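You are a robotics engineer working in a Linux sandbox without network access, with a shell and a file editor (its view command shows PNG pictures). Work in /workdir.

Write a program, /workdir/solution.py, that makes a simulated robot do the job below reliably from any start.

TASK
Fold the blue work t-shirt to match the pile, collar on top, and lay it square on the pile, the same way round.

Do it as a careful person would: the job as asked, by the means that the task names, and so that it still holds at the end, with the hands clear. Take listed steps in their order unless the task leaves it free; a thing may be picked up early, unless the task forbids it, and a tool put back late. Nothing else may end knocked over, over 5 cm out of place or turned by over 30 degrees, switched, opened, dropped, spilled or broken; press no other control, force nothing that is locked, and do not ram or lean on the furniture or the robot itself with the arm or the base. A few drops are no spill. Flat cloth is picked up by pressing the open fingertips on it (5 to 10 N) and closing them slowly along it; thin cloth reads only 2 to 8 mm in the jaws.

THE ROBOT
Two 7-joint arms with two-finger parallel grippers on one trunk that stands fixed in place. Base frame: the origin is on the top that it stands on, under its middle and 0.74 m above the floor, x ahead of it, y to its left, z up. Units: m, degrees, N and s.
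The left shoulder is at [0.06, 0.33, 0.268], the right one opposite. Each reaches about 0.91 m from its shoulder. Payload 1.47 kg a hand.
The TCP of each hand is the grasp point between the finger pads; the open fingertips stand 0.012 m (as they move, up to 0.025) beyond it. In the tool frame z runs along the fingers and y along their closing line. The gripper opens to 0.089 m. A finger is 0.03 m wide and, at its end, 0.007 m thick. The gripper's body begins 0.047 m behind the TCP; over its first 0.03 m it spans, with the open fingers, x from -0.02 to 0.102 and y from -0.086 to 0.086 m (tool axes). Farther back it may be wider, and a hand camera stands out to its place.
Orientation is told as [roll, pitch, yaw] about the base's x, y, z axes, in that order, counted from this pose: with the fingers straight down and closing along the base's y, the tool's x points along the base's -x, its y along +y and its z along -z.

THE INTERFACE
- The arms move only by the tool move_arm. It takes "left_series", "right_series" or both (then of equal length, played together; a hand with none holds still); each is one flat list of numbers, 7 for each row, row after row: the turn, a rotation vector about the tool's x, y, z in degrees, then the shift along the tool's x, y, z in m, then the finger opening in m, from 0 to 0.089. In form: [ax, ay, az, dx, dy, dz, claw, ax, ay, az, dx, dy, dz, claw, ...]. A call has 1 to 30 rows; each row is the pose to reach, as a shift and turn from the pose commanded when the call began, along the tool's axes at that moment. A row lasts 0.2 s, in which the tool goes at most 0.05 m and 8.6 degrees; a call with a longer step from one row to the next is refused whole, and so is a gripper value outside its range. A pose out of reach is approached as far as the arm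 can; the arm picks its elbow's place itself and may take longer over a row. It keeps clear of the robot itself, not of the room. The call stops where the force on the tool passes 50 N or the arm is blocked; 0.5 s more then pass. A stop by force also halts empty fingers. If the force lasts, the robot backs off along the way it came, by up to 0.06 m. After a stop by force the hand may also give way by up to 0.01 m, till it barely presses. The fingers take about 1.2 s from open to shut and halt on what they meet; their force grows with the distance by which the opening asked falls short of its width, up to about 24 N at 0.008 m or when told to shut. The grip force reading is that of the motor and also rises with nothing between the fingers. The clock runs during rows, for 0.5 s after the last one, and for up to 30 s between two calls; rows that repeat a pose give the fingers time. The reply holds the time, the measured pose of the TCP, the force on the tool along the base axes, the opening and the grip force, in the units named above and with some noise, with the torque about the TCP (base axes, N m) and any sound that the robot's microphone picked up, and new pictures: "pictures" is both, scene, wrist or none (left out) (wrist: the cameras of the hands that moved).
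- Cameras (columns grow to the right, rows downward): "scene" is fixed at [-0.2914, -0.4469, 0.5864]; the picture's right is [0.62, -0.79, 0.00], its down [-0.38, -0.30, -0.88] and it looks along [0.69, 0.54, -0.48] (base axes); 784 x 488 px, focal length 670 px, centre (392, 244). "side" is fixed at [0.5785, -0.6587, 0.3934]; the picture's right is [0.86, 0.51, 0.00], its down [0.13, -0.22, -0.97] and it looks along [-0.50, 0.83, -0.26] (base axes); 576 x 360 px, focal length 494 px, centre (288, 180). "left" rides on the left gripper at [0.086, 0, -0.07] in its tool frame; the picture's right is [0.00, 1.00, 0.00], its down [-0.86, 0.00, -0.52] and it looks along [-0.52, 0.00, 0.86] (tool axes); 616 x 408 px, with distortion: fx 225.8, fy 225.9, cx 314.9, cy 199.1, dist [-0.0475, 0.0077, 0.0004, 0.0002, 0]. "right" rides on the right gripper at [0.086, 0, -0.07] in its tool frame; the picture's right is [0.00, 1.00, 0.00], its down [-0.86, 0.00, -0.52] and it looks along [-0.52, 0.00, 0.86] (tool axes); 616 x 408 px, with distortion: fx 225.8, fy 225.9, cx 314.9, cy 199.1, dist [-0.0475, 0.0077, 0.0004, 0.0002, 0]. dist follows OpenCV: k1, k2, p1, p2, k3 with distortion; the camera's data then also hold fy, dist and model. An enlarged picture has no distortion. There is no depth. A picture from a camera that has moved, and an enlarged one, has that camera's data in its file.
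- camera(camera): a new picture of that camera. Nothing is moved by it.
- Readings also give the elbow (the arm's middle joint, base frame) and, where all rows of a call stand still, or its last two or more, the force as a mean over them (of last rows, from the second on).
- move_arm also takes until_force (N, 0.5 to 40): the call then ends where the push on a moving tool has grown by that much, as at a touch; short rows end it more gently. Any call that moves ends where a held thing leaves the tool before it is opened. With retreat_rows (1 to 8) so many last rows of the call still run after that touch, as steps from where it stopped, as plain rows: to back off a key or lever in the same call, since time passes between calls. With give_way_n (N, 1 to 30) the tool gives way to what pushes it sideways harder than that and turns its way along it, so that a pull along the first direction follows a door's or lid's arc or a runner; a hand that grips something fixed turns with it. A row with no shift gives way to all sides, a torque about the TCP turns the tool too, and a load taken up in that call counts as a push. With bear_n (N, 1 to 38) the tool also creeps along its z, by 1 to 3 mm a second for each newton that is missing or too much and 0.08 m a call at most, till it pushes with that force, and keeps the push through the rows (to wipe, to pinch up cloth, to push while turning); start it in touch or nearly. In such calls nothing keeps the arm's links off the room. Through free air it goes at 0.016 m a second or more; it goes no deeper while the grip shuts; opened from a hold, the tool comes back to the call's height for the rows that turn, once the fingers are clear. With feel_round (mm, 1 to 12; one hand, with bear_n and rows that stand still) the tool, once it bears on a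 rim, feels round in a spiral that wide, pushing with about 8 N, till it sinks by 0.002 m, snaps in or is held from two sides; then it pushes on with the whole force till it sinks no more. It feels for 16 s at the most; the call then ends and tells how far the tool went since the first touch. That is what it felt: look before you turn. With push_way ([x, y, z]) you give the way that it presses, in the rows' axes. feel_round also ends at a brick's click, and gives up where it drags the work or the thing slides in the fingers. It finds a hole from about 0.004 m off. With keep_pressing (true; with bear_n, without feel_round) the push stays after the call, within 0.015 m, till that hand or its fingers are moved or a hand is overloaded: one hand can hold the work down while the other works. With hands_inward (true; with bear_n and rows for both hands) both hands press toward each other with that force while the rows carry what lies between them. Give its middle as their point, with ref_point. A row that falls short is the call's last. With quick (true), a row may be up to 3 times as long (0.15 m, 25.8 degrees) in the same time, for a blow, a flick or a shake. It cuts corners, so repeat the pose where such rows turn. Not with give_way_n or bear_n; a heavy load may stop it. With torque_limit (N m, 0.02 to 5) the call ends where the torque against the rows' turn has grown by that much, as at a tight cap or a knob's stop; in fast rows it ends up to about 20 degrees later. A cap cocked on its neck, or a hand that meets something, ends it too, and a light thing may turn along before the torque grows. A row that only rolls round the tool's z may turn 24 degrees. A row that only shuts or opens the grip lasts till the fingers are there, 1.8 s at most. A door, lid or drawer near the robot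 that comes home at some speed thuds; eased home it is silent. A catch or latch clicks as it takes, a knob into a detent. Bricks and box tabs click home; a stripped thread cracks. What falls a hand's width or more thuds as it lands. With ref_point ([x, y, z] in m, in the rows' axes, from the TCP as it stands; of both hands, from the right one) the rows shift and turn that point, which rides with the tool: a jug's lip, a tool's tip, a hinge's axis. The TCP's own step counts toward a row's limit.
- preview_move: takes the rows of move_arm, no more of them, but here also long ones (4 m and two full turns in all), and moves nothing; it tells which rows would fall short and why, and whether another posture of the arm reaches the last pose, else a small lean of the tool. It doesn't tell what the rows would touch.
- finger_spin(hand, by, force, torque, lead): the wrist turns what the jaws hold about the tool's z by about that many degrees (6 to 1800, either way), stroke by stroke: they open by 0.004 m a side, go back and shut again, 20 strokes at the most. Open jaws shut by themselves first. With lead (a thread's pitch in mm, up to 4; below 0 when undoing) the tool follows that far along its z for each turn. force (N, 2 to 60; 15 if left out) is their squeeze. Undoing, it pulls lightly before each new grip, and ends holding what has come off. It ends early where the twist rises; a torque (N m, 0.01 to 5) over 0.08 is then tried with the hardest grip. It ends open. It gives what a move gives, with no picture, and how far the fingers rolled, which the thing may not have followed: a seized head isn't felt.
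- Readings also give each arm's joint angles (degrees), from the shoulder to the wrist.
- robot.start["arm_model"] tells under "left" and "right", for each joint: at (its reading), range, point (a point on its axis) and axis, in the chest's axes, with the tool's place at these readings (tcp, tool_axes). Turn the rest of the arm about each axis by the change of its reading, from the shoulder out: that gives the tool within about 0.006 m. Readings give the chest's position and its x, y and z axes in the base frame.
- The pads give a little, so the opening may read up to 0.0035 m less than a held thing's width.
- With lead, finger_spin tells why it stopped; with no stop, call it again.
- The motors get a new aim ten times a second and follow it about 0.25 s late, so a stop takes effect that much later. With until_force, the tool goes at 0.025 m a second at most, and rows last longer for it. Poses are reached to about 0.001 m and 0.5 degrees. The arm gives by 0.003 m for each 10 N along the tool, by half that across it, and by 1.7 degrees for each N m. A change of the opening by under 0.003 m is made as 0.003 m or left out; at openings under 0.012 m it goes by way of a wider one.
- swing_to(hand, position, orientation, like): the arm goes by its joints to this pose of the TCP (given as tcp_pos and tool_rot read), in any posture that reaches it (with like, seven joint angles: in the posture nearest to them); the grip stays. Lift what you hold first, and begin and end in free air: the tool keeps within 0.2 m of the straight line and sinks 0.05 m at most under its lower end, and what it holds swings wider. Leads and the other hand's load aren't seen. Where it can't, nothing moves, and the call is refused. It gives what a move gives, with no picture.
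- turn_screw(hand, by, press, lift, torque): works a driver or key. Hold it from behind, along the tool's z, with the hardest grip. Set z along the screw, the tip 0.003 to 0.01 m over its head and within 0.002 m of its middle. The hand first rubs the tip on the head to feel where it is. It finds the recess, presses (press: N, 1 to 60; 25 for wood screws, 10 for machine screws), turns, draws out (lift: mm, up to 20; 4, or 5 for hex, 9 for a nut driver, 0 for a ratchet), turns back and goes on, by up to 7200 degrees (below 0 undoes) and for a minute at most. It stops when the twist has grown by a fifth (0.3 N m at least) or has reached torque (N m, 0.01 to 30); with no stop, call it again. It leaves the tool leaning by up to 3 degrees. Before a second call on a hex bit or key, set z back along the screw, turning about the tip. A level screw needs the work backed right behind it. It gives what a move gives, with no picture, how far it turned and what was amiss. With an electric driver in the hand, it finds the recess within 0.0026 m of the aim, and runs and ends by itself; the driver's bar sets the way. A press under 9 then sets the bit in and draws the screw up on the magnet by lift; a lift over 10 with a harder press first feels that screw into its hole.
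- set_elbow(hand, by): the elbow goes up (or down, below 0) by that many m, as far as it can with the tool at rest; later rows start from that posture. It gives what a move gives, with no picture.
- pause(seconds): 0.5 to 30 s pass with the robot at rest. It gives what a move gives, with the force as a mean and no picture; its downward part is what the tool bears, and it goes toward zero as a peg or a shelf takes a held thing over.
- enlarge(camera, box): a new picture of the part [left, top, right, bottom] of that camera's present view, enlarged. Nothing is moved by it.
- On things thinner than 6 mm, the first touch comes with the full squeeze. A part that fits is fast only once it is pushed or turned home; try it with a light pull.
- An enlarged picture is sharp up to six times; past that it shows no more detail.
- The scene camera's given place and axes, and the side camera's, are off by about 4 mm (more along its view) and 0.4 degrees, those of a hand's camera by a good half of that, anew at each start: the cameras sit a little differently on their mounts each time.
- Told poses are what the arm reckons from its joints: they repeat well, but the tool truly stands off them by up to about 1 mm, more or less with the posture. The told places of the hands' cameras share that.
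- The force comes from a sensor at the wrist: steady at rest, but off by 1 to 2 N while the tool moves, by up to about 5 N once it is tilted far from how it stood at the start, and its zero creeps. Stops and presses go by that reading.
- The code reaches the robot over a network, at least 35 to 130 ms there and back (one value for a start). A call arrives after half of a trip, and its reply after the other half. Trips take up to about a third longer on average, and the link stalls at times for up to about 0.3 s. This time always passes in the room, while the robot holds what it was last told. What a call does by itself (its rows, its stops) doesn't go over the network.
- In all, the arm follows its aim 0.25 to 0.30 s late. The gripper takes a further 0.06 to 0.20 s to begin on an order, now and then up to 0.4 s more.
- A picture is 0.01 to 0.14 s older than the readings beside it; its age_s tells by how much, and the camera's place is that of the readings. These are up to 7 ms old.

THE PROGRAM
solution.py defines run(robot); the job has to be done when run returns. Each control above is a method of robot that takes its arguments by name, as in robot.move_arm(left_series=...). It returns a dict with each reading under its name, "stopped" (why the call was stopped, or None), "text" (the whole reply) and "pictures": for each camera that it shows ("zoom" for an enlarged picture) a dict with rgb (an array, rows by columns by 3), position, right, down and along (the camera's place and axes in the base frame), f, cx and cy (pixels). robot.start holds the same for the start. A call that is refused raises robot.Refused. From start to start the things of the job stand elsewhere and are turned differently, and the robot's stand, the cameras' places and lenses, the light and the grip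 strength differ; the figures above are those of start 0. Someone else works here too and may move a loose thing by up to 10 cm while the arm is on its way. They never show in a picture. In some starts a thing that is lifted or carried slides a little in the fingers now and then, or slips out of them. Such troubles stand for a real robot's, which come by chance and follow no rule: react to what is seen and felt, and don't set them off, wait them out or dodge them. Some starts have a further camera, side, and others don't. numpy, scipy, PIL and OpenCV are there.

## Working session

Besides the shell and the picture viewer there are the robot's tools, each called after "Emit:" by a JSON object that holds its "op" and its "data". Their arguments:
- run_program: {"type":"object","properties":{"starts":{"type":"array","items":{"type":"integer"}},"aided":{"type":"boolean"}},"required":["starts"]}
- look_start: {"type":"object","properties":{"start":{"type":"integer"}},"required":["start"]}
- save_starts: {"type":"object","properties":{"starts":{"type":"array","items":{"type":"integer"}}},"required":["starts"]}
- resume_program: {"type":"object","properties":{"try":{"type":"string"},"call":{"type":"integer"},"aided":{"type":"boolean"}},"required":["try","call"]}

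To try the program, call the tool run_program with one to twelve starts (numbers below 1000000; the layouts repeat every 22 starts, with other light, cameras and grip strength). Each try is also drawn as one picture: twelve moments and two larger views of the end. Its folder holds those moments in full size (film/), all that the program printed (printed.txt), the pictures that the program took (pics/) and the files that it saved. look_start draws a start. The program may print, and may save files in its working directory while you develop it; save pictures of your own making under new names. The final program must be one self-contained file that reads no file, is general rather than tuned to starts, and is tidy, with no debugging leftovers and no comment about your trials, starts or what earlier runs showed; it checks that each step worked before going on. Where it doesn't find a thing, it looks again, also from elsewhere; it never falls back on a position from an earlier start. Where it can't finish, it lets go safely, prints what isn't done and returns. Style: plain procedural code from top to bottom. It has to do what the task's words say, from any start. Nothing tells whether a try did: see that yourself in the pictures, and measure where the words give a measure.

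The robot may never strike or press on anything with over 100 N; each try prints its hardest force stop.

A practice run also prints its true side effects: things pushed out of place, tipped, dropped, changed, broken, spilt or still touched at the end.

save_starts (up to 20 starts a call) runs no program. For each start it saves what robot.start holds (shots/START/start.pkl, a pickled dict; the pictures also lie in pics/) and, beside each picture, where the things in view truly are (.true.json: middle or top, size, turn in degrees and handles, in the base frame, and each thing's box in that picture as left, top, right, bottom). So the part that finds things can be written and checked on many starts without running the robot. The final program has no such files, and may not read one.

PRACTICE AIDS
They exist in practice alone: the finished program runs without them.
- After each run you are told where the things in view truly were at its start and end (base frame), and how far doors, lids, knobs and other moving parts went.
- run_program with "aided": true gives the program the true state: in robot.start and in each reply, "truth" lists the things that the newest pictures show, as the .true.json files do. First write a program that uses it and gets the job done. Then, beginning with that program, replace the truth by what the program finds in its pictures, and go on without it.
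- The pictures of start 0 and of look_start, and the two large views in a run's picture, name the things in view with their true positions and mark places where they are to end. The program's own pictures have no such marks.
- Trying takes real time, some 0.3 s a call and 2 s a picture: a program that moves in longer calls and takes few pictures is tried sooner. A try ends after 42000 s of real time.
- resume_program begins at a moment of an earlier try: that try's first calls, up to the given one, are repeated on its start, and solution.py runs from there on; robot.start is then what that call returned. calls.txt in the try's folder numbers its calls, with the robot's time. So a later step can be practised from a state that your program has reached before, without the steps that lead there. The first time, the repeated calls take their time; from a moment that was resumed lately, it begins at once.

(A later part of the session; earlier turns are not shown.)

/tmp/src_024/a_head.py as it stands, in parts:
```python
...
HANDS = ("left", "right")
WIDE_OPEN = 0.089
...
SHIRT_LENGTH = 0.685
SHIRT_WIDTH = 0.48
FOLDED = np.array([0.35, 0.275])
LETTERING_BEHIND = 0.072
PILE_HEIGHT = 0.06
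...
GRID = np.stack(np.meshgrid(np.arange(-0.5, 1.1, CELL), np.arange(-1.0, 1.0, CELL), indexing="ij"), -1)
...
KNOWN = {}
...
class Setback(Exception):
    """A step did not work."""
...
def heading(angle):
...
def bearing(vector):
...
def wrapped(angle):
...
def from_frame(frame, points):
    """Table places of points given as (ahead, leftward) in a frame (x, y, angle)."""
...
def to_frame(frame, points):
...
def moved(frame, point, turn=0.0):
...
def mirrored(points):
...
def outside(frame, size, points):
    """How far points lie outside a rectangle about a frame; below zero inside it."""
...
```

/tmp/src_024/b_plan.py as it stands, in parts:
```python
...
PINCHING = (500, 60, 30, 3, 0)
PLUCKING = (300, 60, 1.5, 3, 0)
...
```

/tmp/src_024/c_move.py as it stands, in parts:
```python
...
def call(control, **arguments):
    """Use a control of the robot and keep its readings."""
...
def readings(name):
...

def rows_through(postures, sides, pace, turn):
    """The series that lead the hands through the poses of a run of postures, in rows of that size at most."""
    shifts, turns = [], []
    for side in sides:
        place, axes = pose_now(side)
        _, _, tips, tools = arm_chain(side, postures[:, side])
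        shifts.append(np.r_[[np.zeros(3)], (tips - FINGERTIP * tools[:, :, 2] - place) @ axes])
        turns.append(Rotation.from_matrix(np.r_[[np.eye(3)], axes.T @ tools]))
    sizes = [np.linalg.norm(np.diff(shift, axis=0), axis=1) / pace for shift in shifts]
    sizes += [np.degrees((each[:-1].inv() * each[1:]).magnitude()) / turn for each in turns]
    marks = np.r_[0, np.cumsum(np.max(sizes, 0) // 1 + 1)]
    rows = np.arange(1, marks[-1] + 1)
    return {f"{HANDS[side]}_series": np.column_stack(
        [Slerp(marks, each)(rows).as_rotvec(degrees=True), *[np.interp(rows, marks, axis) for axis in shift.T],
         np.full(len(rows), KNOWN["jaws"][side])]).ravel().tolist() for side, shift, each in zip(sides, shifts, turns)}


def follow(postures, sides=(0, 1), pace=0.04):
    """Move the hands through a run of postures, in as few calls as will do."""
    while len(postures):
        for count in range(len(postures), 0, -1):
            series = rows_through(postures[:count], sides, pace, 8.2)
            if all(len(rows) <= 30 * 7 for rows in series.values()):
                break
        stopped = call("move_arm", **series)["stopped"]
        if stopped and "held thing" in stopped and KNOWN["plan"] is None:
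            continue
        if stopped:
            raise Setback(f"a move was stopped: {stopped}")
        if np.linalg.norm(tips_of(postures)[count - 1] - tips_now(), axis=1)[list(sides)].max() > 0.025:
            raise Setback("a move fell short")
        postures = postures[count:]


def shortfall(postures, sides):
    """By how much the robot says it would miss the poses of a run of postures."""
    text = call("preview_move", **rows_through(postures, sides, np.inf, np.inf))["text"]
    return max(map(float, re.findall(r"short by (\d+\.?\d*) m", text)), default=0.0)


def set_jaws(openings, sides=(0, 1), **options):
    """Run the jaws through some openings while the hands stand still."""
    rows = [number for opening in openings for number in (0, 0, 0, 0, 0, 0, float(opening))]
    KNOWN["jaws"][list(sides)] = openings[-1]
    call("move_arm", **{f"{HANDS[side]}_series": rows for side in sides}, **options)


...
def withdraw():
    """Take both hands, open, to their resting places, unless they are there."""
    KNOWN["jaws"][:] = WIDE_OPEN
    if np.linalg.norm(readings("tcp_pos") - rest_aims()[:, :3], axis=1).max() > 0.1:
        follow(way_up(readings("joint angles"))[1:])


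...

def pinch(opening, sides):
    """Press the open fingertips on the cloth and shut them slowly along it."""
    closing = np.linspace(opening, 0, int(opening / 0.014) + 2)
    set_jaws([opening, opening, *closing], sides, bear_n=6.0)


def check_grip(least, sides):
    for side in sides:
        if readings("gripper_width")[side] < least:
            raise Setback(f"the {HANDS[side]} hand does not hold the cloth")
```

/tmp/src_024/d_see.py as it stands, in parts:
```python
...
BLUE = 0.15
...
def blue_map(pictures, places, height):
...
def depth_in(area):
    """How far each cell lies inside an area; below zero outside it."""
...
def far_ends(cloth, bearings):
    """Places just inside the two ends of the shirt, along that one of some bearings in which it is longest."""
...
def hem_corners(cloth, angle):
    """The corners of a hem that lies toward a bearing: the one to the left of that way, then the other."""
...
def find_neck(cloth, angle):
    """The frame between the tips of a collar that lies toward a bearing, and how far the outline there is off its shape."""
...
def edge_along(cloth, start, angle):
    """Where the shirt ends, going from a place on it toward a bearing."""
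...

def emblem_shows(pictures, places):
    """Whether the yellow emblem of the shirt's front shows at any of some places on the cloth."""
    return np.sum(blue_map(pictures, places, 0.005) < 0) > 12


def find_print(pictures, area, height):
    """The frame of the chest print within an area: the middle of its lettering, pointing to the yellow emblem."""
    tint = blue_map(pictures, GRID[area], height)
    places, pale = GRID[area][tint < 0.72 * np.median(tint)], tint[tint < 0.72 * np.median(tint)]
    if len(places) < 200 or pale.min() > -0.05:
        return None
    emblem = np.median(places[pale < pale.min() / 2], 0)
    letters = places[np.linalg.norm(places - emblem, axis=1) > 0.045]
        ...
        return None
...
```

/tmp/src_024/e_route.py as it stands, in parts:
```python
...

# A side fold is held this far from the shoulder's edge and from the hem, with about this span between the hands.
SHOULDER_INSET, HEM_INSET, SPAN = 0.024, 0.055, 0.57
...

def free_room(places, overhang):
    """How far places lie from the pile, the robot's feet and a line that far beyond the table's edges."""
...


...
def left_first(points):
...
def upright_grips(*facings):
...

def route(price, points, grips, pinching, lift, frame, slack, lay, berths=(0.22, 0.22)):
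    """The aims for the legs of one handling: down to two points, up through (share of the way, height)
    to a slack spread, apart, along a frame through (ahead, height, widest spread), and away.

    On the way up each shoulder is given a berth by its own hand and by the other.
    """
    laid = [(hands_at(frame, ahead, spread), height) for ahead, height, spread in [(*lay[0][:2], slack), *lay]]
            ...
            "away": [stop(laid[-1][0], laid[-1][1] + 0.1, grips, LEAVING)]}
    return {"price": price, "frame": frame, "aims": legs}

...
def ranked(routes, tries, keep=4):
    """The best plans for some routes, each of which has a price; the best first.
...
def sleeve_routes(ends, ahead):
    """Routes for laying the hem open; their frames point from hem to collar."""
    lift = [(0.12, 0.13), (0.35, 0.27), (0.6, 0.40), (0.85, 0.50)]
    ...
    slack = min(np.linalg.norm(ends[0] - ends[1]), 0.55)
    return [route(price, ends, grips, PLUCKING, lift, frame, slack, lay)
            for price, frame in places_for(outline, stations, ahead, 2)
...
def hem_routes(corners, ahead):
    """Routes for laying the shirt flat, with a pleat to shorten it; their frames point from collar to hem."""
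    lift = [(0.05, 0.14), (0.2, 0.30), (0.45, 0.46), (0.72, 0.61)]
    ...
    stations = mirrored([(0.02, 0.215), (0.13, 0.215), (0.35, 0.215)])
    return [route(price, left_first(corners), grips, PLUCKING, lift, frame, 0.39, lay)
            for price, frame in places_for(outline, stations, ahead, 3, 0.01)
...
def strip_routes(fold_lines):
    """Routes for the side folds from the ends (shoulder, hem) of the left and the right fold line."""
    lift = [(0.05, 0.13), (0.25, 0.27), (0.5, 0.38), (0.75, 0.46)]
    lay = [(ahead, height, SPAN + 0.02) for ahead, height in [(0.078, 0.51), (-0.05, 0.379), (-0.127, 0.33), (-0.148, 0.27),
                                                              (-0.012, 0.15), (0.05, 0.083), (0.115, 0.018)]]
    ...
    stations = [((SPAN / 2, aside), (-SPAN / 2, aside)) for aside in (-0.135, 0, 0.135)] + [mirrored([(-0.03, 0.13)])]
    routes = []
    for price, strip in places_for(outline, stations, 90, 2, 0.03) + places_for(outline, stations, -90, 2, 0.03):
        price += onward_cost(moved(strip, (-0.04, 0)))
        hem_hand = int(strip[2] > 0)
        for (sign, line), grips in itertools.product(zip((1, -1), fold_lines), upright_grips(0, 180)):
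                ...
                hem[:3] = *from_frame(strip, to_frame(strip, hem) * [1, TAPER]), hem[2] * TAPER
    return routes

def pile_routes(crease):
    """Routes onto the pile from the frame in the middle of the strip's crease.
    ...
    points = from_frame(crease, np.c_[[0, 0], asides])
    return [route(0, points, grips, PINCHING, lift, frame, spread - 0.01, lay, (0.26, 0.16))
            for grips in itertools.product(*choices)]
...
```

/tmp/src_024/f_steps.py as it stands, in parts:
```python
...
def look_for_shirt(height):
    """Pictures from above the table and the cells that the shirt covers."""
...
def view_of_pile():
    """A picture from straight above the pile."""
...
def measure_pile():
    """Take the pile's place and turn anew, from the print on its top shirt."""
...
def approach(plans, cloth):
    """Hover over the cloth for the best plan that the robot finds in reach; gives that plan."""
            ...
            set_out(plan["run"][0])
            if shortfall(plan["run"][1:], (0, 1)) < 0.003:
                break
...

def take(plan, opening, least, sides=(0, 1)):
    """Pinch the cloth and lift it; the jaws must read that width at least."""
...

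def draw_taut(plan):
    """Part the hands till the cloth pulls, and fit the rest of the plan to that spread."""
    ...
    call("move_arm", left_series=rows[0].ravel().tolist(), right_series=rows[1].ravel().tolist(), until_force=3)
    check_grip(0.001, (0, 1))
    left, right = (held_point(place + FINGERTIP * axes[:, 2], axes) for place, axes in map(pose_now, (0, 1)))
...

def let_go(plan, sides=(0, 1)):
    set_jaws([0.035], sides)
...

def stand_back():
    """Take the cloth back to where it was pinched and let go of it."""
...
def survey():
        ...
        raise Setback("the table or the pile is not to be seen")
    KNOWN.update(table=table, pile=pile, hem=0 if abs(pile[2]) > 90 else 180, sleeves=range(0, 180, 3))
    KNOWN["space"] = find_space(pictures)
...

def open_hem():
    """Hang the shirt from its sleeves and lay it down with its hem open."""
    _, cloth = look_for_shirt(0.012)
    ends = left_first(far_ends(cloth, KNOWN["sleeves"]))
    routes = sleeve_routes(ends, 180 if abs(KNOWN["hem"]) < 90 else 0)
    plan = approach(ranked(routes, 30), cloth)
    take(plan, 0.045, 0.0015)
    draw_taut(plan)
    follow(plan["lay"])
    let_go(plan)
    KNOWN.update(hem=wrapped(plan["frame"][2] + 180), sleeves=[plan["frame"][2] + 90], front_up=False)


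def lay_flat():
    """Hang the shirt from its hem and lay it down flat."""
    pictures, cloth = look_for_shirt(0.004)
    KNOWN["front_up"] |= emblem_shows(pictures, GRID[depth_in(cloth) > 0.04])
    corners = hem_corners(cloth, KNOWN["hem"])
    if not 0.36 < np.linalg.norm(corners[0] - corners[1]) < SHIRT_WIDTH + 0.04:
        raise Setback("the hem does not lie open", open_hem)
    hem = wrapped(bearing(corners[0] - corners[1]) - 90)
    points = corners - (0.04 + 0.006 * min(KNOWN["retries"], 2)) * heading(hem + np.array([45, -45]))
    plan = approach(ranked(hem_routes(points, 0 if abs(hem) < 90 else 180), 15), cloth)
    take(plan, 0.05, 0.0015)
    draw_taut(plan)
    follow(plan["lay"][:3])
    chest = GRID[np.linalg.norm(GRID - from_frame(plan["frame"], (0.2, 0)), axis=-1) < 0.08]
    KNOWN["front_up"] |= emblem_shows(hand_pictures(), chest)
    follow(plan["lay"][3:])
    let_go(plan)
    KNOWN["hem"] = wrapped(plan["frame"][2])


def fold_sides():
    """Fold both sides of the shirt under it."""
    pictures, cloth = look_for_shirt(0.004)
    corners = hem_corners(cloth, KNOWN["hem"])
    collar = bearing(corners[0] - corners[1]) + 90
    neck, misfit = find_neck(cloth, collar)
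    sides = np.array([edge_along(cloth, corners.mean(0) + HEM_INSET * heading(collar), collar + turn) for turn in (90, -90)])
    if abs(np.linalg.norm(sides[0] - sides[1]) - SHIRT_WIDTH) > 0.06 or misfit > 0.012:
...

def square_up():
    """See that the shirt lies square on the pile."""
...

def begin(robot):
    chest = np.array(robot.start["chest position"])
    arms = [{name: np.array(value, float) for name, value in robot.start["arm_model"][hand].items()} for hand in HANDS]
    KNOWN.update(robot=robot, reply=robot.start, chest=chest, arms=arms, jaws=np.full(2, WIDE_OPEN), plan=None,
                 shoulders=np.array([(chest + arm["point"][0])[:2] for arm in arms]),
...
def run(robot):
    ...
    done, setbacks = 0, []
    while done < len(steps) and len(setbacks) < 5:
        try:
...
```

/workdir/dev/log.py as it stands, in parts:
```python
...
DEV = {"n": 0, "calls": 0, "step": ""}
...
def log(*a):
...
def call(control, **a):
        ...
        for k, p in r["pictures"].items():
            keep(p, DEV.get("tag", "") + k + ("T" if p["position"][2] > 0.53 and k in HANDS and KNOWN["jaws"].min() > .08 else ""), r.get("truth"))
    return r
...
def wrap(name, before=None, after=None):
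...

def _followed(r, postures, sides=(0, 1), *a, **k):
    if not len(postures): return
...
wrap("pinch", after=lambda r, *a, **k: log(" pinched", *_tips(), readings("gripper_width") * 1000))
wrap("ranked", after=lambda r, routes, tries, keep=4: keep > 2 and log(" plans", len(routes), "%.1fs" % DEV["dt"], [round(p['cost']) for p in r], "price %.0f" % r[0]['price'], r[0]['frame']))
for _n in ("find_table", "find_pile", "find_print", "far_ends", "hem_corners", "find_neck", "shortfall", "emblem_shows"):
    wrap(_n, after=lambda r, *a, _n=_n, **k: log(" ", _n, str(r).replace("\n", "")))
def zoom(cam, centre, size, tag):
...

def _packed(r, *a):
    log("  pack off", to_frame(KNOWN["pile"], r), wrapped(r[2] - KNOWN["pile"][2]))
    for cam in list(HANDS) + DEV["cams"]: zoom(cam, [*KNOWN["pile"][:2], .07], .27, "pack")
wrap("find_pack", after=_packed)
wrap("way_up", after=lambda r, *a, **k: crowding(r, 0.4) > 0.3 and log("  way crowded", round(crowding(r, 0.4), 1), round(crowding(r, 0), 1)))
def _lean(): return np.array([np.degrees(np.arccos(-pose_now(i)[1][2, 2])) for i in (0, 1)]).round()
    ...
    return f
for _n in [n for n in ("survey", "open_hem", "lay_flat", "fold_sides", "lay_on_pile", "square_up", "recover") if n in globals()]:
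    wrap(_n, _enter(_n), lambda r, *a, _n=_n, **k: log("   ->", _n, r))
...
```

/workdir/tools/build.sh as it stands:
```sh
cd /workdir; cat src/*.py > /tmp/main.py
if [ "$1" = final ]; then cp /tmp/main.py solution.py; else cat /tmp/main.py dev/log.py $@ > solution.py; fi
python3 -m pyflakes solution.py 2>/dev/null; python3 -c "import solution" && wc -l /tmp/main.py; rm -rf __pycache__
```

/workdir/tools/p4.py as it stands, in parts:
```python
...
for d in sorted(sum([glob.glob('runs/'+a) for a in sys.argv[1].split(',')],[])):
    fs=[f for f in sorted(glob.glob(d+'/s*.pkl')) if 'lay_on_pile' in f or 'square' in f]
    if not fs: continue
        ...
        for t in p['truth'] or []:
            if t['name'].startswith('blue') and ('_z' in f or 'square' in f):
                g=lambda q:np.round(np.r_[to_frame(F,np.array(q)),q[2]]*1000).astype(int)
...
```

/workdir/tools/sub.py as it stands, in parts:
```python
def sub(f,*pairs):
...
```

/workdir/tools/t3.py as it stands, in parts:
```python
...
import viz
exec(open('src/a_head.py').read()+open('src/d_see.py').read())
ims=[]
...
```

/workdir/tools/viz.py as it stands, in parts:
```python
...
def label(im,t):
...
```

```bash
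cd /workdir && cat tools/sub.py && python3 - <<'E'
import sys; sys.path.insert(0,'tools')
from sub import sub
sub('src/c_move.py','bear_n=6.0','bear_n=8.0')
sub('src/e_route.py',
('# A side fold is held this far','def free_room'),'''# The side folds run this far from the shirt's middle. The strip is narrower than the pile, as it spreads on the way there.
FOLD_ASIDE = 0.125
# A side fold is held this far from the shoulder's edge and from the hem, with about this span between the hands.
SHOULDER_INSET, HEM_INSET, SPAN = 0.024, 0.055, 0.57


''',
'def route(price, points, grips, pinching, lift, frame, slack, lay, berths=(0.22, 0.22)):','def route(price, points, grips, pinching, lift, frame, slack, lay, hem, berths=(0.22, 0.22)):',
'''widest spread), and away.

    On the way up each shoulder is given a berth by its own hand and by the other.''','''widest spread), and away.

    The hem then lies toward the given bearing. On the way up each shoulder is given a berth by its
    own hand and by the other.''',
'return {"price": price, "frame": frame, "aims": legs}','return {"price": price, "hem": wrapped(hem), "aims": legs}',
'PLUCKING, lift, frame, slack, lay)','PLUCKING, lift, frame, slack, lay, frame[2] + 180)',
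'''    return [route(price, left_first(corners), grips, PLUCKING, lift, frame, 0.39, lay)''','''    slack = min(np.linalg.norm(corners[0] - corners[1]), 0.39)
    return [route(price, left_first(corners), grips, PLUCKING, lift, frame, slack, lay, frame[2])''',
('    lay = [(ahead, height, SPAN + 0.02)','    routes = []'),'''    lay = [(ahead, height, SPAN + 0.02) for ahead, height in [(0.095, 0.5), (-0.028, 0.364), (-0.114, 0.304), (-0.135, 0.245),
                                                              (-0.012, 0.137), (0.044, 0.076), (0.102, 0.018)]]
    outline = [(-SPAN / 2 - 0.035, 0.13), (SPAN / 2 + 0.015, 0.13), (SPAN / 2 + 0.045, 0.07)]
    stations = [((SPAN / 2, aside), (-SPAN / 2, aside)) for aside in (-FOLD_ASIDE, 0, FOLD_ASIDE)] + [mirrored([(-0.03, 0.13)])]
''',
('        hem_hand = int(strip[2] > 0)','    return routes'),'''        routes += [route(price, line if strip[2] > 0 else line[::-1], grips, PINCHING, lift, moved(strip, (0, 0), turn),
                         SPAN - 0.04, lay, strip[2] + 180)
                   for turn, line in zip((90, -90), fold_lines) for grips in upright_grips(0, 180)]
''',
'spread - 0.01, lay, (0.26, 0.16))','spread - 0.01, lay, pile[2] + 180, (0.26, 0.16))',
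'Routes for laying the hem open; their frames point from hem to collar.','Routes for laying the hem open, with the collar roughly toward the bearing ahead.',
'Routes for laying the shirt flat, with a pleat to shorten it; their frames point from collar to hem.','Routes for laying the shirt flat, with a pleat to shorten it and the hem roughly toward the bearing ahead.')
sub('src/d_see.py',('def emblem_shows','def find_print'),'')
s=open('src/f_steps.py').read()
a=s.index('def take('); b=s.index('def draw_taut')
s=s[:a]+'''def take(plan, opening, least):
    """Pinch the cloth and lift it; the jaws must read that width at least, which tells how many layers they have."""
    KNOWN["jaws"][:] = opening
    KNOWN["plan"] = plan
    follow(plan["down"], 0.02)
    pinch(opening)
    check_grip(least)
    for postures in plan["lift"][:1], plan["lift"][1:]:
        follow(postures)
        check_grip(0.0015)


'''+s[b:]
s=s.replace('check_grip(0.001, (0, 1))','check_grip(0.001)')
a=s.index('def let_go('); b=s.index('def stand_back')
s=s[:a]+'''def lay_down(plan, pace=0.04):
    follow(plan["lay"][:3], pace)
    follow(plan["lay"][3:], pace)
    check_grip(0.001)
    set_jaws([0.035])
    KNOWN.update(plan=None, hem=plan["hem"], sleeves=[plan["hem"] + 90])
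    follow(plan["away"])


'''+s[b:]
a=s.index('def open_hem('); b=s.index('def begin')
s=s[:a]+'''def open_hem():
    """Hang the shirt from its sleeves and lay it down with its hem open."""
    _, cloth = look_for_shirt(0.012)
    ends = left_first(far_ends(cloth, KNOWN["sleeves"]))
    routes = sleeve_routes(ends, 180 if (abs(KNOWN["hem"]) < 90) != KNOWN["back_up"] else 0)
    plan = approach(ranked(routes, 30), cloth)
    take(plan, 0.045, 0.0015)
    draw_taut(plan)
    lay_down(plan)
    KNOWN["back_up"] = False


def lay_flat():
    """Hang the shirt from its hem and lay it down flat."""
    _, cloth = look_for_shirt(0.004)
    corners = hem_corners(cloth, KNOWN["hem"])
    if not 0.2 < np.linalg.norm(corners[0] - corners[1]) < SHIRT_WIDTH + 0.04:
        raise Setback("the hem's corners are not to be seen", open_hem)
    hem = wrapped(bearing(corners[0] - corners[1]) - 90)
    points = corners - (0.04 + 0.006 * min(KNOWN["retries"], 2)) * heading(hem + np.array([45, -45]))
    plan = approach(ranked(hem_routes(points, 0 if abs(hem) < 90 else 180), 15), cloth)
    take(plan, 0.05, 0.0025)
    draw_taut(plan)
    lay_down(plan)


def fold_sides():
    """Fold both sides of the shirt under it."""
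    _, cloth = look_for_shirt(0.004)
    corners = hem_corners(cloth, KNOWN["hem"])
    collar = bearing(corners[0] - corners[1]) + 90
    neck, misfit = find_neck(cloth, collar)
    sides = np.array([edge_along(cloth, corners.mean(0) + HEM_INSET * heading(collar), collar + turn) for turn in (90, -90)])
    if abs(np.linalg.norm(sides[0] - sides[1]) - SHIRT_WIDTH) > 0.06:
        raise Setback("the hem does not lie open", open_hem)
    if misfit > 0.012:
        raise Setback("the shoulders do not lie flat", lay_flat)
    waist = (*sides.mean(0), collar)
    lines = [np.array([edge_along(cloth, from_frame(neck, (-0.1, 0.94 * aside)), neck[2]) - SHOULDER_INSET * heading(neck[2]),
                       edge_along(cloth, from_frame(waist, (0, aside)), collar + 180) + HEM_INSET * heading(collar)])
             for aside in (FOLD_ASIDE, -FOLD_ASIDE)]
    plan = approach(ranked(strip_routes(lines), 30), cloth)
    take(plan, 0.06, 0.0025)
    draw_taut(plan)
    lay_down(plan)


def lay_on_pile():
    """Halve the shirt and lay it on the pile."""
    measure_pile()
    pictures, cloth = look_for_shirt(0.008)
    lettering = find_print(pictures, depth_in(cloth) > 0.02, 0.012)
    if lettering is None:
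        KNOWN["back_up"] = np.ptp(GRID[cloth] @ heading(KNOWN["hem"])) > SHIRT_LENGTH - 0.08
        raise Setback("the print is not on top", lay_flat)
    sides = np.array([[edge_along(cloth, from_frame(lettering, (ahead, 0)), lettering[2] + turn) for turn in (90, -90)]
                      for ahead in np.linspace(-0.3, 0.14, 12)])
    if np.abs(np.linalg.norm(sides[:, 0] - sides[:, 1], axis=1) - 2 * FOLD_ASIDE).max() > 0.05:
        raise Setback("the sides are not folded evenly", lay_flat)
    slope, aside = np.polyfit(*to_frame(lettering, sides.mean(1)).T, 1)
    crease = moved(moved(lettering, (0, aside), np.degrees(slope)), (-0.108, 0))
    plan = approach(ranked(pile_routes(crease), 60), cloth)
    take(plan, 0.07, 0.0025)
    draw_taut(plan)
    lay_down(plan, 0.02)


def check_pile():
    """Have the folded shirt lie square on the pile."""
    pile, pictures = KNOWN["pile"], view_of_pile()
    withdraw()
    lettering = find_print(pictures, outside(pile, FOLDED, GRID) < -0.02, PILE_HEIGHT + 0.03)
    if lettering is None:
        raise Setback("the print is not on top")
    patches = ndimage.label(ndimage.binary_opening(blue_map(pictures, GRID, PILE_HEIGHT + 0.01) > BLUE, iterations=2))[0]
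    stack = GRID[patches == np.median(patches[outside(pile, FOLDED, GRID) < 0])]
    overhang = outside(pile, FOLDED + 0.01, stack).max()
    shift = np.abs(to_frame(pile, from_frame(lettering, (LETTERING_BEHIND, 0)))).max()
    turn = abs(wrapped(lettering[2] - pile[2]))
    if overhang > 0.025 or shift > 0.03 or turn > 10:
        raise Setback(f"it hangs over by {overhang:.3f} m, and its print is {shift:.3f} m and {turn:.0f} degrees off")


'''+s[b:]
s=s.replace('square_up','check_pile').replace('hem=0 if abs(pile[2]) > 90 else 180, sleeves=range(0, 180, 3))','hem=0 if abs(pile[2]) > 90 else 180, sleeves=range(0, 180, 3), back_up=False)')
s=s.replace('shortfall(plan["run"][1:], (0, 1))','shortfall(plan["run"][1:])').replace('len(setbacks) < 5','len(setbacks) < 7')
open('src/f_steps.py','w').write(s)
sub('src/c_move.py',
'def rows_through(postures, sides, pace, turn):','def rows_through(postures, pace, turn):',
'''    shifts, turns = [], []
    for side in sides:''','''    shifts, turns = [], []
    for side in (0, 1):''',
'''    return {f"{HANDS[side]}_series": np.column_stack(
        [Slerp(marks, each)(rows).as_rotvec(degrees=True), *[np.interp(rows, marks, axis) for axis in shift.T],
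         np.full(len(rows), KNOWN["jaws"][side])]).ravel().tolist() for side, shift, each in zip(sides, shifts, turns)}''',
'''    return {f"{hand}_series": np.column_stack(
        [Slerp(marks, each)(rows).as_rotvec(degrees=True), *[np.interp(rows, marks, axis) for axis in shift.T],
         np.full(len(rows), KNOWN["jaws"])]).ravel().tolist() for hand, shift, each in zip(HANDS, shifts, turns)}''',
'def follow(postures, sides=(0, 1), pace=0.04):','def follow(postures, pace=0.04):',
'rows_through(postures[:count], sides, pace, 8.2)','rows_through(postures[:count], pace, 8.2)',
'axis=1)[list(sides)].max() > 0.025','axis=1).max() > 0.025',
'def shortfall(postures, sides):','def shortfall(postures):',
'rows_through(postures, sides, np.inf, np.inf)','rows_through(postures, np.inf, np.inf)',
'def set_jaws(openings, sides=(0, 1), **options):','def set_jaws(openings, **options):',
'''    KNOWN["jaws"][list(sides)] = openings[-1]
    call("move_arm", **{f"{HANDS[side]}_series": rows for side in sides}, **options)''','''    KNOWN["jaws"] = float(openings[-1])
    call("move_arm", left_series=rows, right_series=rows, **options)''',
'KNOWN["jaws"][:] = WIDE_OPEN','KNOWN["jaws"] = WIDE_OPEN',
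'def pinch(opening, sides):','def pinch(opening):','*closing], sides, bear_n','*closing], bear_n',
('def check_grip','\0'),'\0') if False else None
E
grep -n "sides" src/c_move.py
```

```text
def sub(f,*pairs):
    f=f if '/' in f else 'src/'+f
    s=open(f).read()
    for a,b in zip(pairs[::2],pairs[1::2]):
        if isinstance(a,tuple): i=s.index(a[0]); j=s.index(a[1],i) if a[1] else len(s); s=s[:i]+b+s[j:]
        else:
            assert a in s,(f,a); s=s.replace(a,b)
    open(f,'w').write(s)
29:def rows_through(postures, sides, pace, turn):
32:    for side in sides:
43:         np.full(len(rows), KNOWN["jaws"][side])]).ravel().tolist() for side, shift, each in zip(sides, shifts, turns)}
46:def follow(postures, sides=(0, 1), pace=0.04):
50:            series = rows_through(postures[:count], sides, pace, 8.2)
58:        if np.linalg.norm(tips_of(postures)[count - 1] - tips_now(), axis=1)[list(sides)].max() > 0.025:
63:def shortfall(postures, sides):
65:    text = call("preview_move", **rows_through(postures, sides, np.inf, np.inf))["text"]
69:def set_jaws(openings, sides=(0, 1), **options):
72:    KNOWN["jaws"][list(sides)] = openings[-1]
73:    call("move_arm", **{f"{HANDS[side]}_series": rows for side in sides}, **options)
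123:def hand_pictures(sides=(0, 1)):
124:    return [call("camera", camera=HANDS[side])["pictures"][HANDS[side]] for side in sides]
127:def pinch(opening, sides):
130:    set_jaws([opening, opening, *closing], sides, bear_n=8.0)
133:def check_grip(least, sides):
134:    for side in sides:
```

```bash
cd /workdir && python3 - <<'E'
import sys; sys.path.insert(0,'tools')
from sub import sub
sub('src/c_move.py',
'def rows_through(postures, sides, pace, turn):','def rows_through(postures, pace, turn):',
'''    shifts, turns = [], []
    for side in sides:''','''    shifts, turns = [], []
    for side in (0, 1):''',
'''    return {f"{HANDS[side]}_series": np.column_stack(
        [Slerp(marks, each)(rows).as_rotvec(degrees=True), *[np.interp(rows, marks, axis) for axis in shift.T],
         np.full(len(rows), KNOWN["jaws"][side])]).ravel().tolist() for side, shift, each in zip(sides, shifts, turns)}''',
'''    return {f"{hand}_series": np.column_stack(
        [Slerp(marks, each)(rows).as_rotvec(degrees=True), *[np.interp(rows, marks, axis) for axis in shift.T],
         np.full(len(rows), KNOWN["jaws"])]).ravel().tolist() for hand, shift, each in zip(HANDS, shifts, turns)}''',
'def follow(postures, sides=(0, 1), pace=0.04):','def follow(postures, pace=0.04):',
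'rows_through(postures[:count], sides, pace, 8.2)','rows_through(postures[:count], pace, 8.2)',
'axis=1)[list(sides)].max() > 0.025','axis=1).max() > 0.025',
'def shortfall(postures, sides):','def shortfall(postures):',
'rows_through(postures, sides, np.inf, np.inf)','rows_through(postures, np.inf, np.inf)',
'def set_jaws(openings, sides=(0, 1), **options):','def set_jaws(openings, **options):',
'''    KNOWN["jaws"][list(sides)] = openings[-1]
    call("move_arm", **{f"{HANDS[side]}_series": rows for side in sides}, **options)''','''    KNOWN["jaws"] = float(openings[-1])
    call("move_arm", left_series=rows, right_series=rows, **options)''',
'KNOWN["jaws"][:] = WIDE_OPEN','KNOWN["jaws"] = WIDE_OPEN',
'def pinch(opening, sides):','def pinch(opening):','*closing], sides, bear_n','*closing], bear_n',
('def check_grip',None),'''def check_grip(least):
    for hand, width in zip(HANDS, readings("gripper_width")):
        if width < least:
            raise Setback(f"the {hand} hand does not hold the cloth")


''')
sub('src/f_steps.py','KNOWN["jaws"][:] = opening\n    KNOWN["plan"] = plan','KNOWN.update(jaws=opening, plan=plan)','jaws=np.full(2, WIDE_OPEN)','jaws=WIDE_OPEN')
sub('dev/log.py','KNOWN["jaws"].min()','KNOWN["jaws"]','postures, sides=(0, 1), *a, **k','postures, *a, **k',''', r[0]['frame']))''',''', r[0]['hem'], r[0]['aims'].get('away',[np.zeros((2,3))])[0][:,:2].ravel()))''',', "emblem_shows"','',
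('def _packed','wrap("way_up"'),'''def _packed(r, *a):
    if DEV["step"] == "check_pile":
        for cam in list(HANDS) + DEV["cams"]: zoom(cam, [*KNOWN["pile"][:2], .07], .27, "pack")
wrap("view_of_pile", after=_packed)
''','"square_up"','"check_pile"')
sub('tools/p4.py',"'square' in f]","'square' in f or 'check' in f]","'square' in f):","'square' in f or 'check' in f):")
E
grep -n "frame\"\]\|\['frame'\]\|TAPER\|jaws\"\]\[" -r src tools/*.py dev/log.py; bash tools/build.sh; cat tools/fake.py | head -60; cat tools/plantest.py
```

```text
tools/plantest.py:43:    print(' ',name,'%.0fs'%(time.process_time()-t),[round(p['cost']) for p in P],'price %.0f'%p['price'],p['frame'],'err %.3f'%err,realinfo(run),' '.join('%s@%d:%.0f'%(n,k,v) for v,n,k in top if v>2),
tools/plantest.py:48:    f=p['frame']; sh=np.argmin(to_frame(flat,p['aims']['hover'][0])[:,0]); return moved(f,(0,0),90*np.sign(to_frame(f,p['aims']['away'][0][sh])[1]))
tools/plantest.py:53:    R=sleeve_routes(ends,180 if abs(KNOWN['pile'][2])>90 else 0); f1=(report('P1',R,30,v) if '1' in w else R[0])['frame']
tools/plantest.py:55:    f2=(report('P2',R,15,v) if '2' in w else R[0])['frame']
1039 /tmp/main.py
# kinematic stand-in for the robot: checks that the program runs through
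import sys,os,pickle; sys.path[:0]=['/workdir','/workdir/tools']
os.environ['OPENBLAS_NUM_THREADS']='1'
import viz, numpy as np, solution as S
from scipy.spatial.transform import Rotation
s=int(sys.argv[1]); os.makedirs('/tmp/fake',exist_ok=True); os.chdir('/tmp/fake'); os.system('rm -f *')
class R:
    class Refused(Exception): pass
    start=pickle.load(open(f'/workdir/shots/{s}/start.pkl','rb')); r=dict(start)
    def swing_to(o,hand,position,orientation,like):
        o.r.update({hand+'_tcp_pos':position,hand+'_tool_rot':orientation,hand+'_joint angles':like}); return dict(o.r)
    def move_arm(o,**a):
        for i,h in enumerate(S.HANDS):
            if h+'_series' in a:
                rows=np.reshape(a[h+'_series'],(-1,7)); assert len(rows)<=30
                assert np.linalg.norm(np.diff(np.r_[[[0,0,0]],rows[:,3:6]],axis=0),axis=1).max()<.05
                p,A=S.pose_now(i); o.r[h+'_tcp_pos']=p+A@rows[-1,3:6]
                o.r[h+'_tool_rot']=Rotation.from_matrix(A@Rotation.from_rotvec(rows[-1,:3],degrees=True).as_matrix()*[-1,1,-1]).as_euler('xyz',degrees=True)
                q=S.readings('joint angles')[i]
                for row in rows:
                    T=A@Rotation.from_rotvec(row[:3],degrees=True).as_matrix(); P=p+A@row[3:6]+S.FINGERTIP*T[:,2]
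                    for _ in range(4):
                        pl,tu,tip,tool=[x[0] for x in S.arm_chain(i,q[None])]; ax=np.einsum('kij,kj->ki',tu,S.KNOWN['arms'][i]['axis'])
                        J=np.c_[np.cross(ax,tip-pl),ax].T; q=q+np.degrees(J.T@np.linalg.solve(J@J.T+1e-4*np.eye(6),np.r_[P-tip,Rotation.from_matrix(T@tool.T).as_rotvec()]))
                o.r[h+'_joint angles']=q
                o.r[h+'_gripper_width']=max(rows[-1,6],.007)
        return dict(o.r)
    def camera(o,camera,box=None): return {'pictures':{camera:viz.load(f'/workdir/runs/005_start{s}/top_{camera}.pkl') if camera in S.HANDS else o.start['pictures'][camera]}}
    enlarge=camera
    def pause(o,seconds): return dict(o.r)
    def preview_move(o,**a): return {'text':'every row is in reach'}
S.run(R()); print(open('log.txt').read())
exec(open('/workdir/tools/off.py').read())
TR=pickle.load(open('dev/truth.pkl','rb')); start(0)
TA=dict(A=(.138,-.187,90),B=(.303,-.173,135),b=(.236,-.17,135),C=(.26,.185,90),D=(.238,.11,90))
LAY={0:('A',.188,-.59,87),6:('A',.192,-.576,84),10:('A',.142,-.569,91),1:('B',.596,-.427,127),5:('B',.547,-.457,142),9:('B',.641,-.33,134),11:('B',.582,-.392,129),12:('B',.559,-.438,128),15:('b',.558,-.352,140),16:('b',.528,-.394,124),18:('B',.578,-.427,131),19:('B',.563,-.407,139),21:('B',.54,-.445,123),
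2:('C',.234,.57,-94),7:('C',.22,.58,-90),17:('C',.26,.58,-87),3:('D',.36,-.25,96),4:('D',.36,-.254,90),8:('D',.35,-.26,99),13:('D',.36,-.25,83),14:('D',.36,-.23,87),20:('D',.35,-.24,98)}
def setup(s):
    k,x,y,a=LAY[s]; KNOWN['table']=np.array(TA[k],float); KNOWN['pile']=np.array([x,y,wrapped(a+90)],float)
    KNOWN['space']=find_space(pics('015_start%d'%dict(A=0,B=5,b=16,C=2,D=3)[k],'s00[1-4]_*'))
NAMES=sum([[h+n for n in ['tip']*3+['level']+['twist']*2+['lean']*3+['lim%d'%i for i in range(1,8)]+['reg']*2+['low%d'%i for i in range(23)]+['edge%d'%i for i in range(4,23)]+['stand%d'%i for i in range(4,23)]+['self%d'%i for i in range(11,23)]] for h in 'LR'],[])+['stretch']+['cross%d'%i for i in range(23)]
def balls_of(i,q):
    pl,tu,_,_=arm_chain(i,q); return pl[:,RIDES_ON]+np.einsum('nbij,bj->nbi',tu[:,RIDES_ON],KNOWN['arms'][i]['balls'])
def fine(run): return np.concatenate([run[:-1]+t*np.diff(run,axis=0) for t in (0,.25,.5,.75,1)])
def gap(a,ra,b,rb): return (np.linalg.norm(a[:,:,None]-b[:,None],axis=-1)-ra[:,None]-rb).min()
def room_gap(run):
    T=KNOWN['table']; p=to_frame(T,KNOWN['pile'][:2]); su=np.sign(p[0]); sv=np.sign(heading(KNOWN['pile'][2])@heading(T[2]+90))
    r=RADII; w=[];c=[]; BB=[]; st=[]
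    for i in (0,1):
        b3=balls_of(i,fine(run)[:,i]); BB.append(b3); b=to_frame(T,b3)*[su,sv]; st+=[gap(b3[:,4:],r[4:],STAND_BALLS[None,:,:3],STAND_BALLS[:,3]),gap(b3[:,11:],r[11:],b3[:,:5],r[:5])]
        w.append((.62-b[...,0]-r).min()); c.append((np.hypot(np.maximum(b[...,0]+.4,0),np.maximum(.38-b[...,1],0))-r).min())
    return round(min(w),3),round(min(c),3),'body',round(min(st),3),'arms',round(gap(BB[0],r,BB[1],r),3)
def real(run):
    out=[run[0].copy()]
    for a,b in zip(run,run[1:]):
        Q=np.repeat(out[-1][None],4,0)
        for i in (0,1):
            _,_,tp,tl=arm_chain(i,np.array([a[i],b[i]])); q=out[-1][i]; S=Slerp([0,1],Rotation.from_matrix(tl))
            for k,t in enumerate((.25,.5,.75,1)):
                T=S(t).as_matrix(); P=tp[0]+t*(tp[1]-tp[0])
                for _ in range(2):
                    pl,tu,tip,tool=[x[0] for x in arm_chain(i,q[None])]; ax=np.einsum('kij,kj->ki',tu,KNOWN['arms'][i]['axis'])
                    J=np.c_[np.cross(ax,tip-pl),ax].T; q=q+np.degrees(J.T@np.linalg.solve(J@J.T+1e-4*np.eye(6),np.r_[P-tip,Rotation.from_matrix(T@tool.T).as_rotvec()]))
                Q[k,i]=q
        out+=list(Q)
    return np.array(out)[::4]
def realinfo(run):
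    r=real(run); return 'dq %d hard %.1f'%(np.abs(r-run).max(),crowding(r,0))+' '+' '.join(x if isinstance(x,str) else '%.3f'%x for x in room_gap(r))
if 'IDLE' in os.environ: IDLE=int(os.environ['IDLE'])
def report(name,routes,tries,verbose=False):
    t=time.process_time(); P=ranked(routes,tries); p=P[0]; run=p['run']; aims=np.concatenate(list(p['aims'].values())); F=faults(run,aims,1)**2
    top=sorted([(F[:,j].sum(),NAMES[j],F[:,j].argmax()) for j in range(F.shape[1])])[::-1][:4]
    err=max(np.linalg.norm(held_point(*arm_chain(i,run[:,i])[2:])-aims[:,i,:3],axis=1)[aims[:,i,5]>=100].max() for i in (0,1))
    W=[way_up(p[k][0]) for k in ('hover','away')]
    print(' ',name,'%.0fs'%(time.process_time()-t),[round(p['cost']) for p in P],'price %.0f'%p['price'],p['frame'],'err %.3f'%err,realinfo(run),' '.join('%s@%d:%.0f'%(n,k,v) for v,n,k in top if v>2),
          *['WAY '+realinfo(w) for w in (W[0][::-1],W[1]) if crowding(real(w),.3)>.2 or min(room_gap(real(w))[:2])<.015],flush=True)
    if verbose: print(np.c_[run[:,0],run[:,1],F.sum(1)].round().astype(int))
    return p
def strip_of(p,flat):
    f=p['frame']; sh=np.argmin(to_frame(flat,p['aims']['hover'][0])[:,0]); return moved(f,(0,0),90*np.sign(to_frame(f,p['aims']['away'][0][sh])[1]))
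if __name__=='__main__':
  for s in map(int,sys.argv[2].split(',')):
    setup(s); print(s,LAY[s]); w=sys.argv[1]; v='v' in w
    oc=np.array(TR[s]['blue work t-shirt'][s]['own_corners'])[2:,:2]; ends=left_first(oc+(oc[::-1]-oc)*.04)
    R=sleeve_routes(ends,180 if abs(KNOWN['pile'][2])>90 else 0); f1=(report('P1',R,30,v) if '1' in w else R[0])['frame']
    R=hem_routes(hands_at(f1,.02,.425),0 if heading(KNOWN['pile'][2])[0]<0 else 180)
    f2=(report('P2',R,15,v) if '2' in w else R[0])['frame']
    if not set(w)&set('34'): continue
    oc_=[]; _oc=globals().get('_oc',onward_cost); onward_cost=lambda c:(oc_.append((c,_oc(c))),oc_[-1][1])[1]
    R=strip_routes([from_frame(f2,[(.05,k*.138),(.32,k*.13)]) for k in (-1,1)])
    print('   strips',*[(c.round(2).tolist(),round(r['price']-o),round(o)) for (c,o),r in zip(oc_,R[::8])])
    p=report('P3',R,30,v)
    if '4' in w: report('P4',pile_routes(moved(strip_of(p,f2),(-.04,0))),60,v)
```

```bash
cd /workdir && python3 - <<'E'
import sys; sys.path.insert(0,'tools')
from sub import sub
sub('tools/plantest.py',"if 'IDLE' in os.environ: IDLE=int(os.environ['IDLE'])","_route=route; route=lambda *a:dict(_route(*a),frame=a[5])","(.05,k*.138),(.32,k*.13)","(.05,k*.118),(.32,k*.125)")
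E
(timeout 500 python3 tools/plantest.py 34 0,17,11 > /tmp/a.txt 2>&1 &) ; timeout 400 python3 tools/fake.py 3 2>&1 | grep -E 'PRINT|Error|Trace|==|File' | head -30; sleep 100; cat /tmp/a.txt
```

```text
[0 0] == survey () wall 0
[12 0] == open_hem () wall 4
[32 0] == lay_flat () wall 24
[54 0] == fold_sides () wall 40
[78 0] == lay_on_pile () wall 94
[86 0] PRINT Setback in lay_on_pile: the print is not on top
[86 0] == lay_flat () wall 96
[88 0] PRINT Setback in lay_flat: the hem's corners are not to be seen
[88 0] == open_hem () wall 96
[107 0] == lay_flat () wall 118
[129 0] == fold_sides () wall 134
[153 0] == lay_on_pile () wall 190
[161 0] PRINT Setback in lay_on_pile: the print is not on top
[161 0] == lay_flat () wall 192
[163 0] PRINT Setback in lay_flat: the hem's corners are not to be seen
[163 0] == open_hem () wall 193
[182 0] == lay_flat () wall 214
[204 0] == fold_sides () wall 229
[228 0] == lay_on_pile () wall 280
[236 0] PRINT Setback in lay_on_pile: the print is not on top
[236 0] == lay_flat () wall 282
[238 0] PRINT Setback in lay_flat: the hem's corners are not to be seen
[238 0] == open_hem () wall 282
[257 0] == lay_flat () wall 302
[279 0] == fold_sides () wall 316
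[303 0] == lay_on_pile () wall 369
[311 0] PRINT Setback in lay_on_pile: the print is not on top
[311 0] PRINT Not done: Hang the shirt from its hem and lay it down flat. Fold both sides of the shirt under it. Halve the shirt and lay it on the pile. Have the folded shirt lie square on the pile.
0 ('A', 0.188, -0.59, 87)
   strips ([0.35, -0.15, 90.0], 4, 18) ([0.26, 0.04, 70.0], 8, 17) ([0.36, 0.13, -90.0], 4, 19) ([0.26, -0.04, -70.0], 8, 17)
  P3 26s [32, 32, 33, 33] price 23 [   0.358    0.092 -180.   ] err 0.000 dq 1 hard 0.0 0.227 0.067 body 0.062 arms 0.059 
  P4 44s [26, 40] price 0 [  0.188  -0.588 357.   ] err 0.001 dq 11 hard 0.0 0.036 0.052 body 0.025 arms 0.017 Llean@2:3
17 ('C', 0.26, 0.58, -87)
   strips ([0.42, -0.02, 85.0], 3, 19) ([0.34, 0.05, 65.0], 3, 14) ([0.4, 0.13, -90.0], 3, 12) ([0.38, 0.11, -110.0], 4, 13)
  P3 26s [26, 26, 26, 26] price 15 [0.4   0.092 0.   ] err 0.000 dq 1 hard 0.0 0.301 0.072 body 0.046 arms 0.071 
  P4 40s [33, 36] price 0 [  0.26    0.573 183.   ] err 0.005 dq 3 hard 0.0 0.036 0.289 body 0.031 arms 0.023 Llevel@18:4 Rlevel@18:4
11 ('B', 0.582, -0.392, 129)
   strips ([0.3, -0.05, 125.0], 15, 12) ([0.26, 0.02, -55.0], 17, 6) ([0.24, -0.0, -75.0], 20, 15)
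  P3 23s [40, 46, 57] price 23 [   0.28    -0.016 -145.   ] err 0.000 dq 4 hard 0.0 0.364 0.080 body 0.016 arms 0.029 
  P4 42s [8, 8, 9, 9] price 0 [ 0.58 -0.39 39.  ] err 0.000 dq 0 hard 0.0 0.065 0.217 body 0.022 arms 0.027 
```

```bash
cd /workdir && bash tools/build.sh && rm -rf /tmp/src_025 && cp -r src /tmp/src_025 && grep -n "FOLD_ASIDE =\|bear_n\|0.108" src/*.py && ls runs | tail -3
```

```text
1039 /tmp/main.py
src/c_move.py:130:    set_jaws([opening, opening, *closing], bear_n=8.0)
src/e_route.py:6:FOLD_ASIDE = 0.125
src/f_steps.py:196:    crease = moved(moved(lettering, (0, aside), np.degrees(slope)), (-0.108, 0))
024_start29
024_start32
024_start37
```

Emit:
{"op": "run_program", "data": {"starts": [44,61,33,35,43,38], "aided": true}}

```text
start 44: the program ran to its end; ended at 354 s after 125 calls; force stops 0; side effects: none; picture: runs/025_start44/film.png
truly, at the start (base frame, m): blue work t-shirt middle [0.246, -0.046, 0.019], its own corners (two of the hem, then the upper outer ends) [[0.33, -0.265, 0.002], [0.164, 0.165, 0.001], [0.09, 0.211, 0.021], [0.361, -0.33, 0.013]], the middle of its top edge [0.156, -0.067, 0.015], 30% lying open
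truly, at the end (base frame, m): blue work t-shirt middle [0.2, -0.595, 0.073], its own corners (two of the hem, then the upper outer ends) [[0.086, -0.616, 0.064], [0.07, -0.511, 0.066], [0.098, -0.62, 0.084], [0.123, -0.592, 0.074]], the middle of its top edge [0.013, -0.585, 0.061], 28% lying open

start 61: the program ran to its end; ended at 336 s after 123 calls; force stops 0; side effects: none; picture: runs/025_start61/film.png
truly, at the start (base frame, m): blue work t-shirt middle [0.206, 0.053, 0.02], its own corners (two of the hem, then the upper outer ends) [[0.295, 0.269, 0.002], [0.121, -0.157, 0.001], [0.153, -0.241, 0.017], [0.324, 0.34, 0.012]], the middle of its top edge [0.229, 0.014, 0.047], 29% lying open; folded work t-shirt middle [0.251, 0.57, 0.049], turned -85.0 degrees; folded work t-shirt middle [0.26, 0.572, 0.029], turned -84.0 degrees
truly, at the end (base frame, m): blue work t-shirt middle [0.221, 0.574, 0.076], its own corners (two of the hem, then the upper outer ends) [[0.347, 0.706, 0.068], [0.36, 0.513, 0.067], [0.309, 0.596, 0.08], [0.303, 0.599, 0.064]], the middle of its top edge [0.396, 0.578, 0.061], 28% lying open

start 33: the program ran to its end; ended at 340 s after 124 calls; force stops 0; side effects: none; picture: runs/025_start33/film.png
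truly, at the start (base frame, m): blue work t-shirt middle [0.277, 0.023, 0.019], its own corners (two of the hem, then the upper outer ends) [[0.437, -0.15, 0.002], [0.125, 0.192, 0.001], [0.034, 0.2, 0.019], [0.487, -0.193, 0.016]], the middle of its top edge [0.2, -0.002, 0.041], 29% lying open; folded work t-shirt middle [0.582, -0.393, 0.049], turned 129.0 degrees; folded work t-shirt middle [0.567, -0.391, 0.029], turned 130.0 degrees
truly, at the end (base frame, m): blue work t-shirt middle [0.586, -0.374, 0.073], its own corners (two of the hem, then the upper outer ends) [[0.527, -0.533, 0.062], [0.445, -0.399, 0.063], [0.507, -0.428, 0.064], [0.508, -0.44, 0.079]], the middle of its top edge [0.447, -0.485, 0.061], 29% lying open

start 35: the program ran to its end; ended at 330 s after 118 calls; force stops 0; side effects: none; picture: runs/025_start35/film.png
truly, at the start (base frame, m): blue work t-shirt middle [0.313, 0.324, 0.018], its own corners (two of the hem, then the upper outer ends) [[0.339, 0.09, 0.002], [0.289, 0.549, 0.002], [0.209, 0.615, 0.016], [0.354, 0.012, 0.017]], the middle of its top edge [0.225, 0.324, 0.028], 31% lying open; folded work t-shirt middle [0.366, -0.266, 0.049], turned 85.0 degrees; folded work t-shirt middle [0.356, -0.255, 0.029], turned 86.0 degrees; folded work t-shirt middle [0.351, -0.257, 0.009], turned 83.0 degrees
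truly, at the end (base frame, m): blue work t-shirt middle [0.381, -0.278, 0.072], its own corners (two of the hem, then the upper outer ends) [[0.228, -0.402, 0.056], [0.241, -0.223, 0.065], [0.31, -0.252, 0.064], [0.269, -0.262, 0.073]], the middle of its top edge [0.202, -0.252, 0.061], 29% lying open

start 43: the program ran to its end; ended at 385 s after 191 calls; force stops 0; side effects: none; picture: runs/025_start43/film.png
truly, at the start (base frame, m): blue work t-shirt middle [0.296, 0.019, 0.019], its own corners (two of the hem, then the upper outer ends) [[0.477, -0.129, 0.002], [0.116, 0.16, 0.002], [0.027, 0.151, 0.016], [0.534, -0.164, 0.017]], the middle of its top edge [0.222, -0.03, 0.035], 29% lying open; folded work t-shirt middle [0.54, -0.445, 0.049], turned 123.0 degrees; folded work t-shirt middle [0.527, -0.443, 0.029], turned 124.0 degrees; folded work t-shirt middle [0.528, -0.452, 0.009], turned 121.0 degrees
truly, at the end (base frame, m): blue work t-shirt middle [0.558, -0.443, 0.074], its own corners (two of the hem, then the upper outer ends) [[0.506, -0.59, 0.069], [0.412, -0.425, 0.06], [0.504, -0.497, 0.077], [0.516, -0.559, 0.077]], the middle of its top edge [0.394, -0.547, 0.061], 31% lying open
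Setback in check_pile: it hangs over by 0.026 m, and its print is 0.010 m and 1 degrees off
Setback in check_pile: it hangs over by 0.027 m, and its print is 0.010 m and 1 degrees off
Setback in check_pile: it hangs over by 0.027 m, and its print is 0.010 m and 1 degrees off
Setback in check_pile: it hangs over by 0.027 m, and its print is 0.010 m and 1 degrees off
Setback in check_pile: it hangs over by 0.027 m, and its print is 0.010 m and 1 degrees off
Setback in check_pile: it hangs over by 0.027 m, and its print is 0.010 m and 1 degrees off
Setback in check_pile: it hangs over by 0.027 m, and its print is 0.010 m and 1 degrees off
Not done: Have the folded shirt lie square on the pile.

start 38: the program ran to its end; ended at 332 s after 125 calls; force stops 0; side effects: none; picture: runs/025_start38/film.png
truly, at the start (base frame, m): blue work t-shirt middle [0.152, -0.049, 0.02], its own corners (two of the hem, then the upper outer ends) [[0.238, -0.27, 0.002], [0.073, 0.162, 0.002], [-0.023, 0.212, 0.017], [0.254, -0.346, 0.016]], the middle of its top edge [0.134, -0.036, 0.041], 28% lying open; folded work t-shirt middle [0.528, -0.394, 0.049], turned 124.0 degrees; folded work t-shirt middle [0.514, -0.39, 0.029], turned 125.0 degrees; folded work t-shirt middle [0.516, -0.4, 0.009], turned 123.0 degrees
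truly, at the end (base frame, m): blue work t-shirt middle [0.542, -0.381, 0.074], its own corners (two of the hem, then the upper outer ends) [[0.452, -0.5, 0.064], [0.417, -0.409, 0.065], [0.463, -0.419, 0.073], [0.476, -0.382, 0.09]], the middle of its top edge [0.408, -0.509, 0.067], 27% lying open
```

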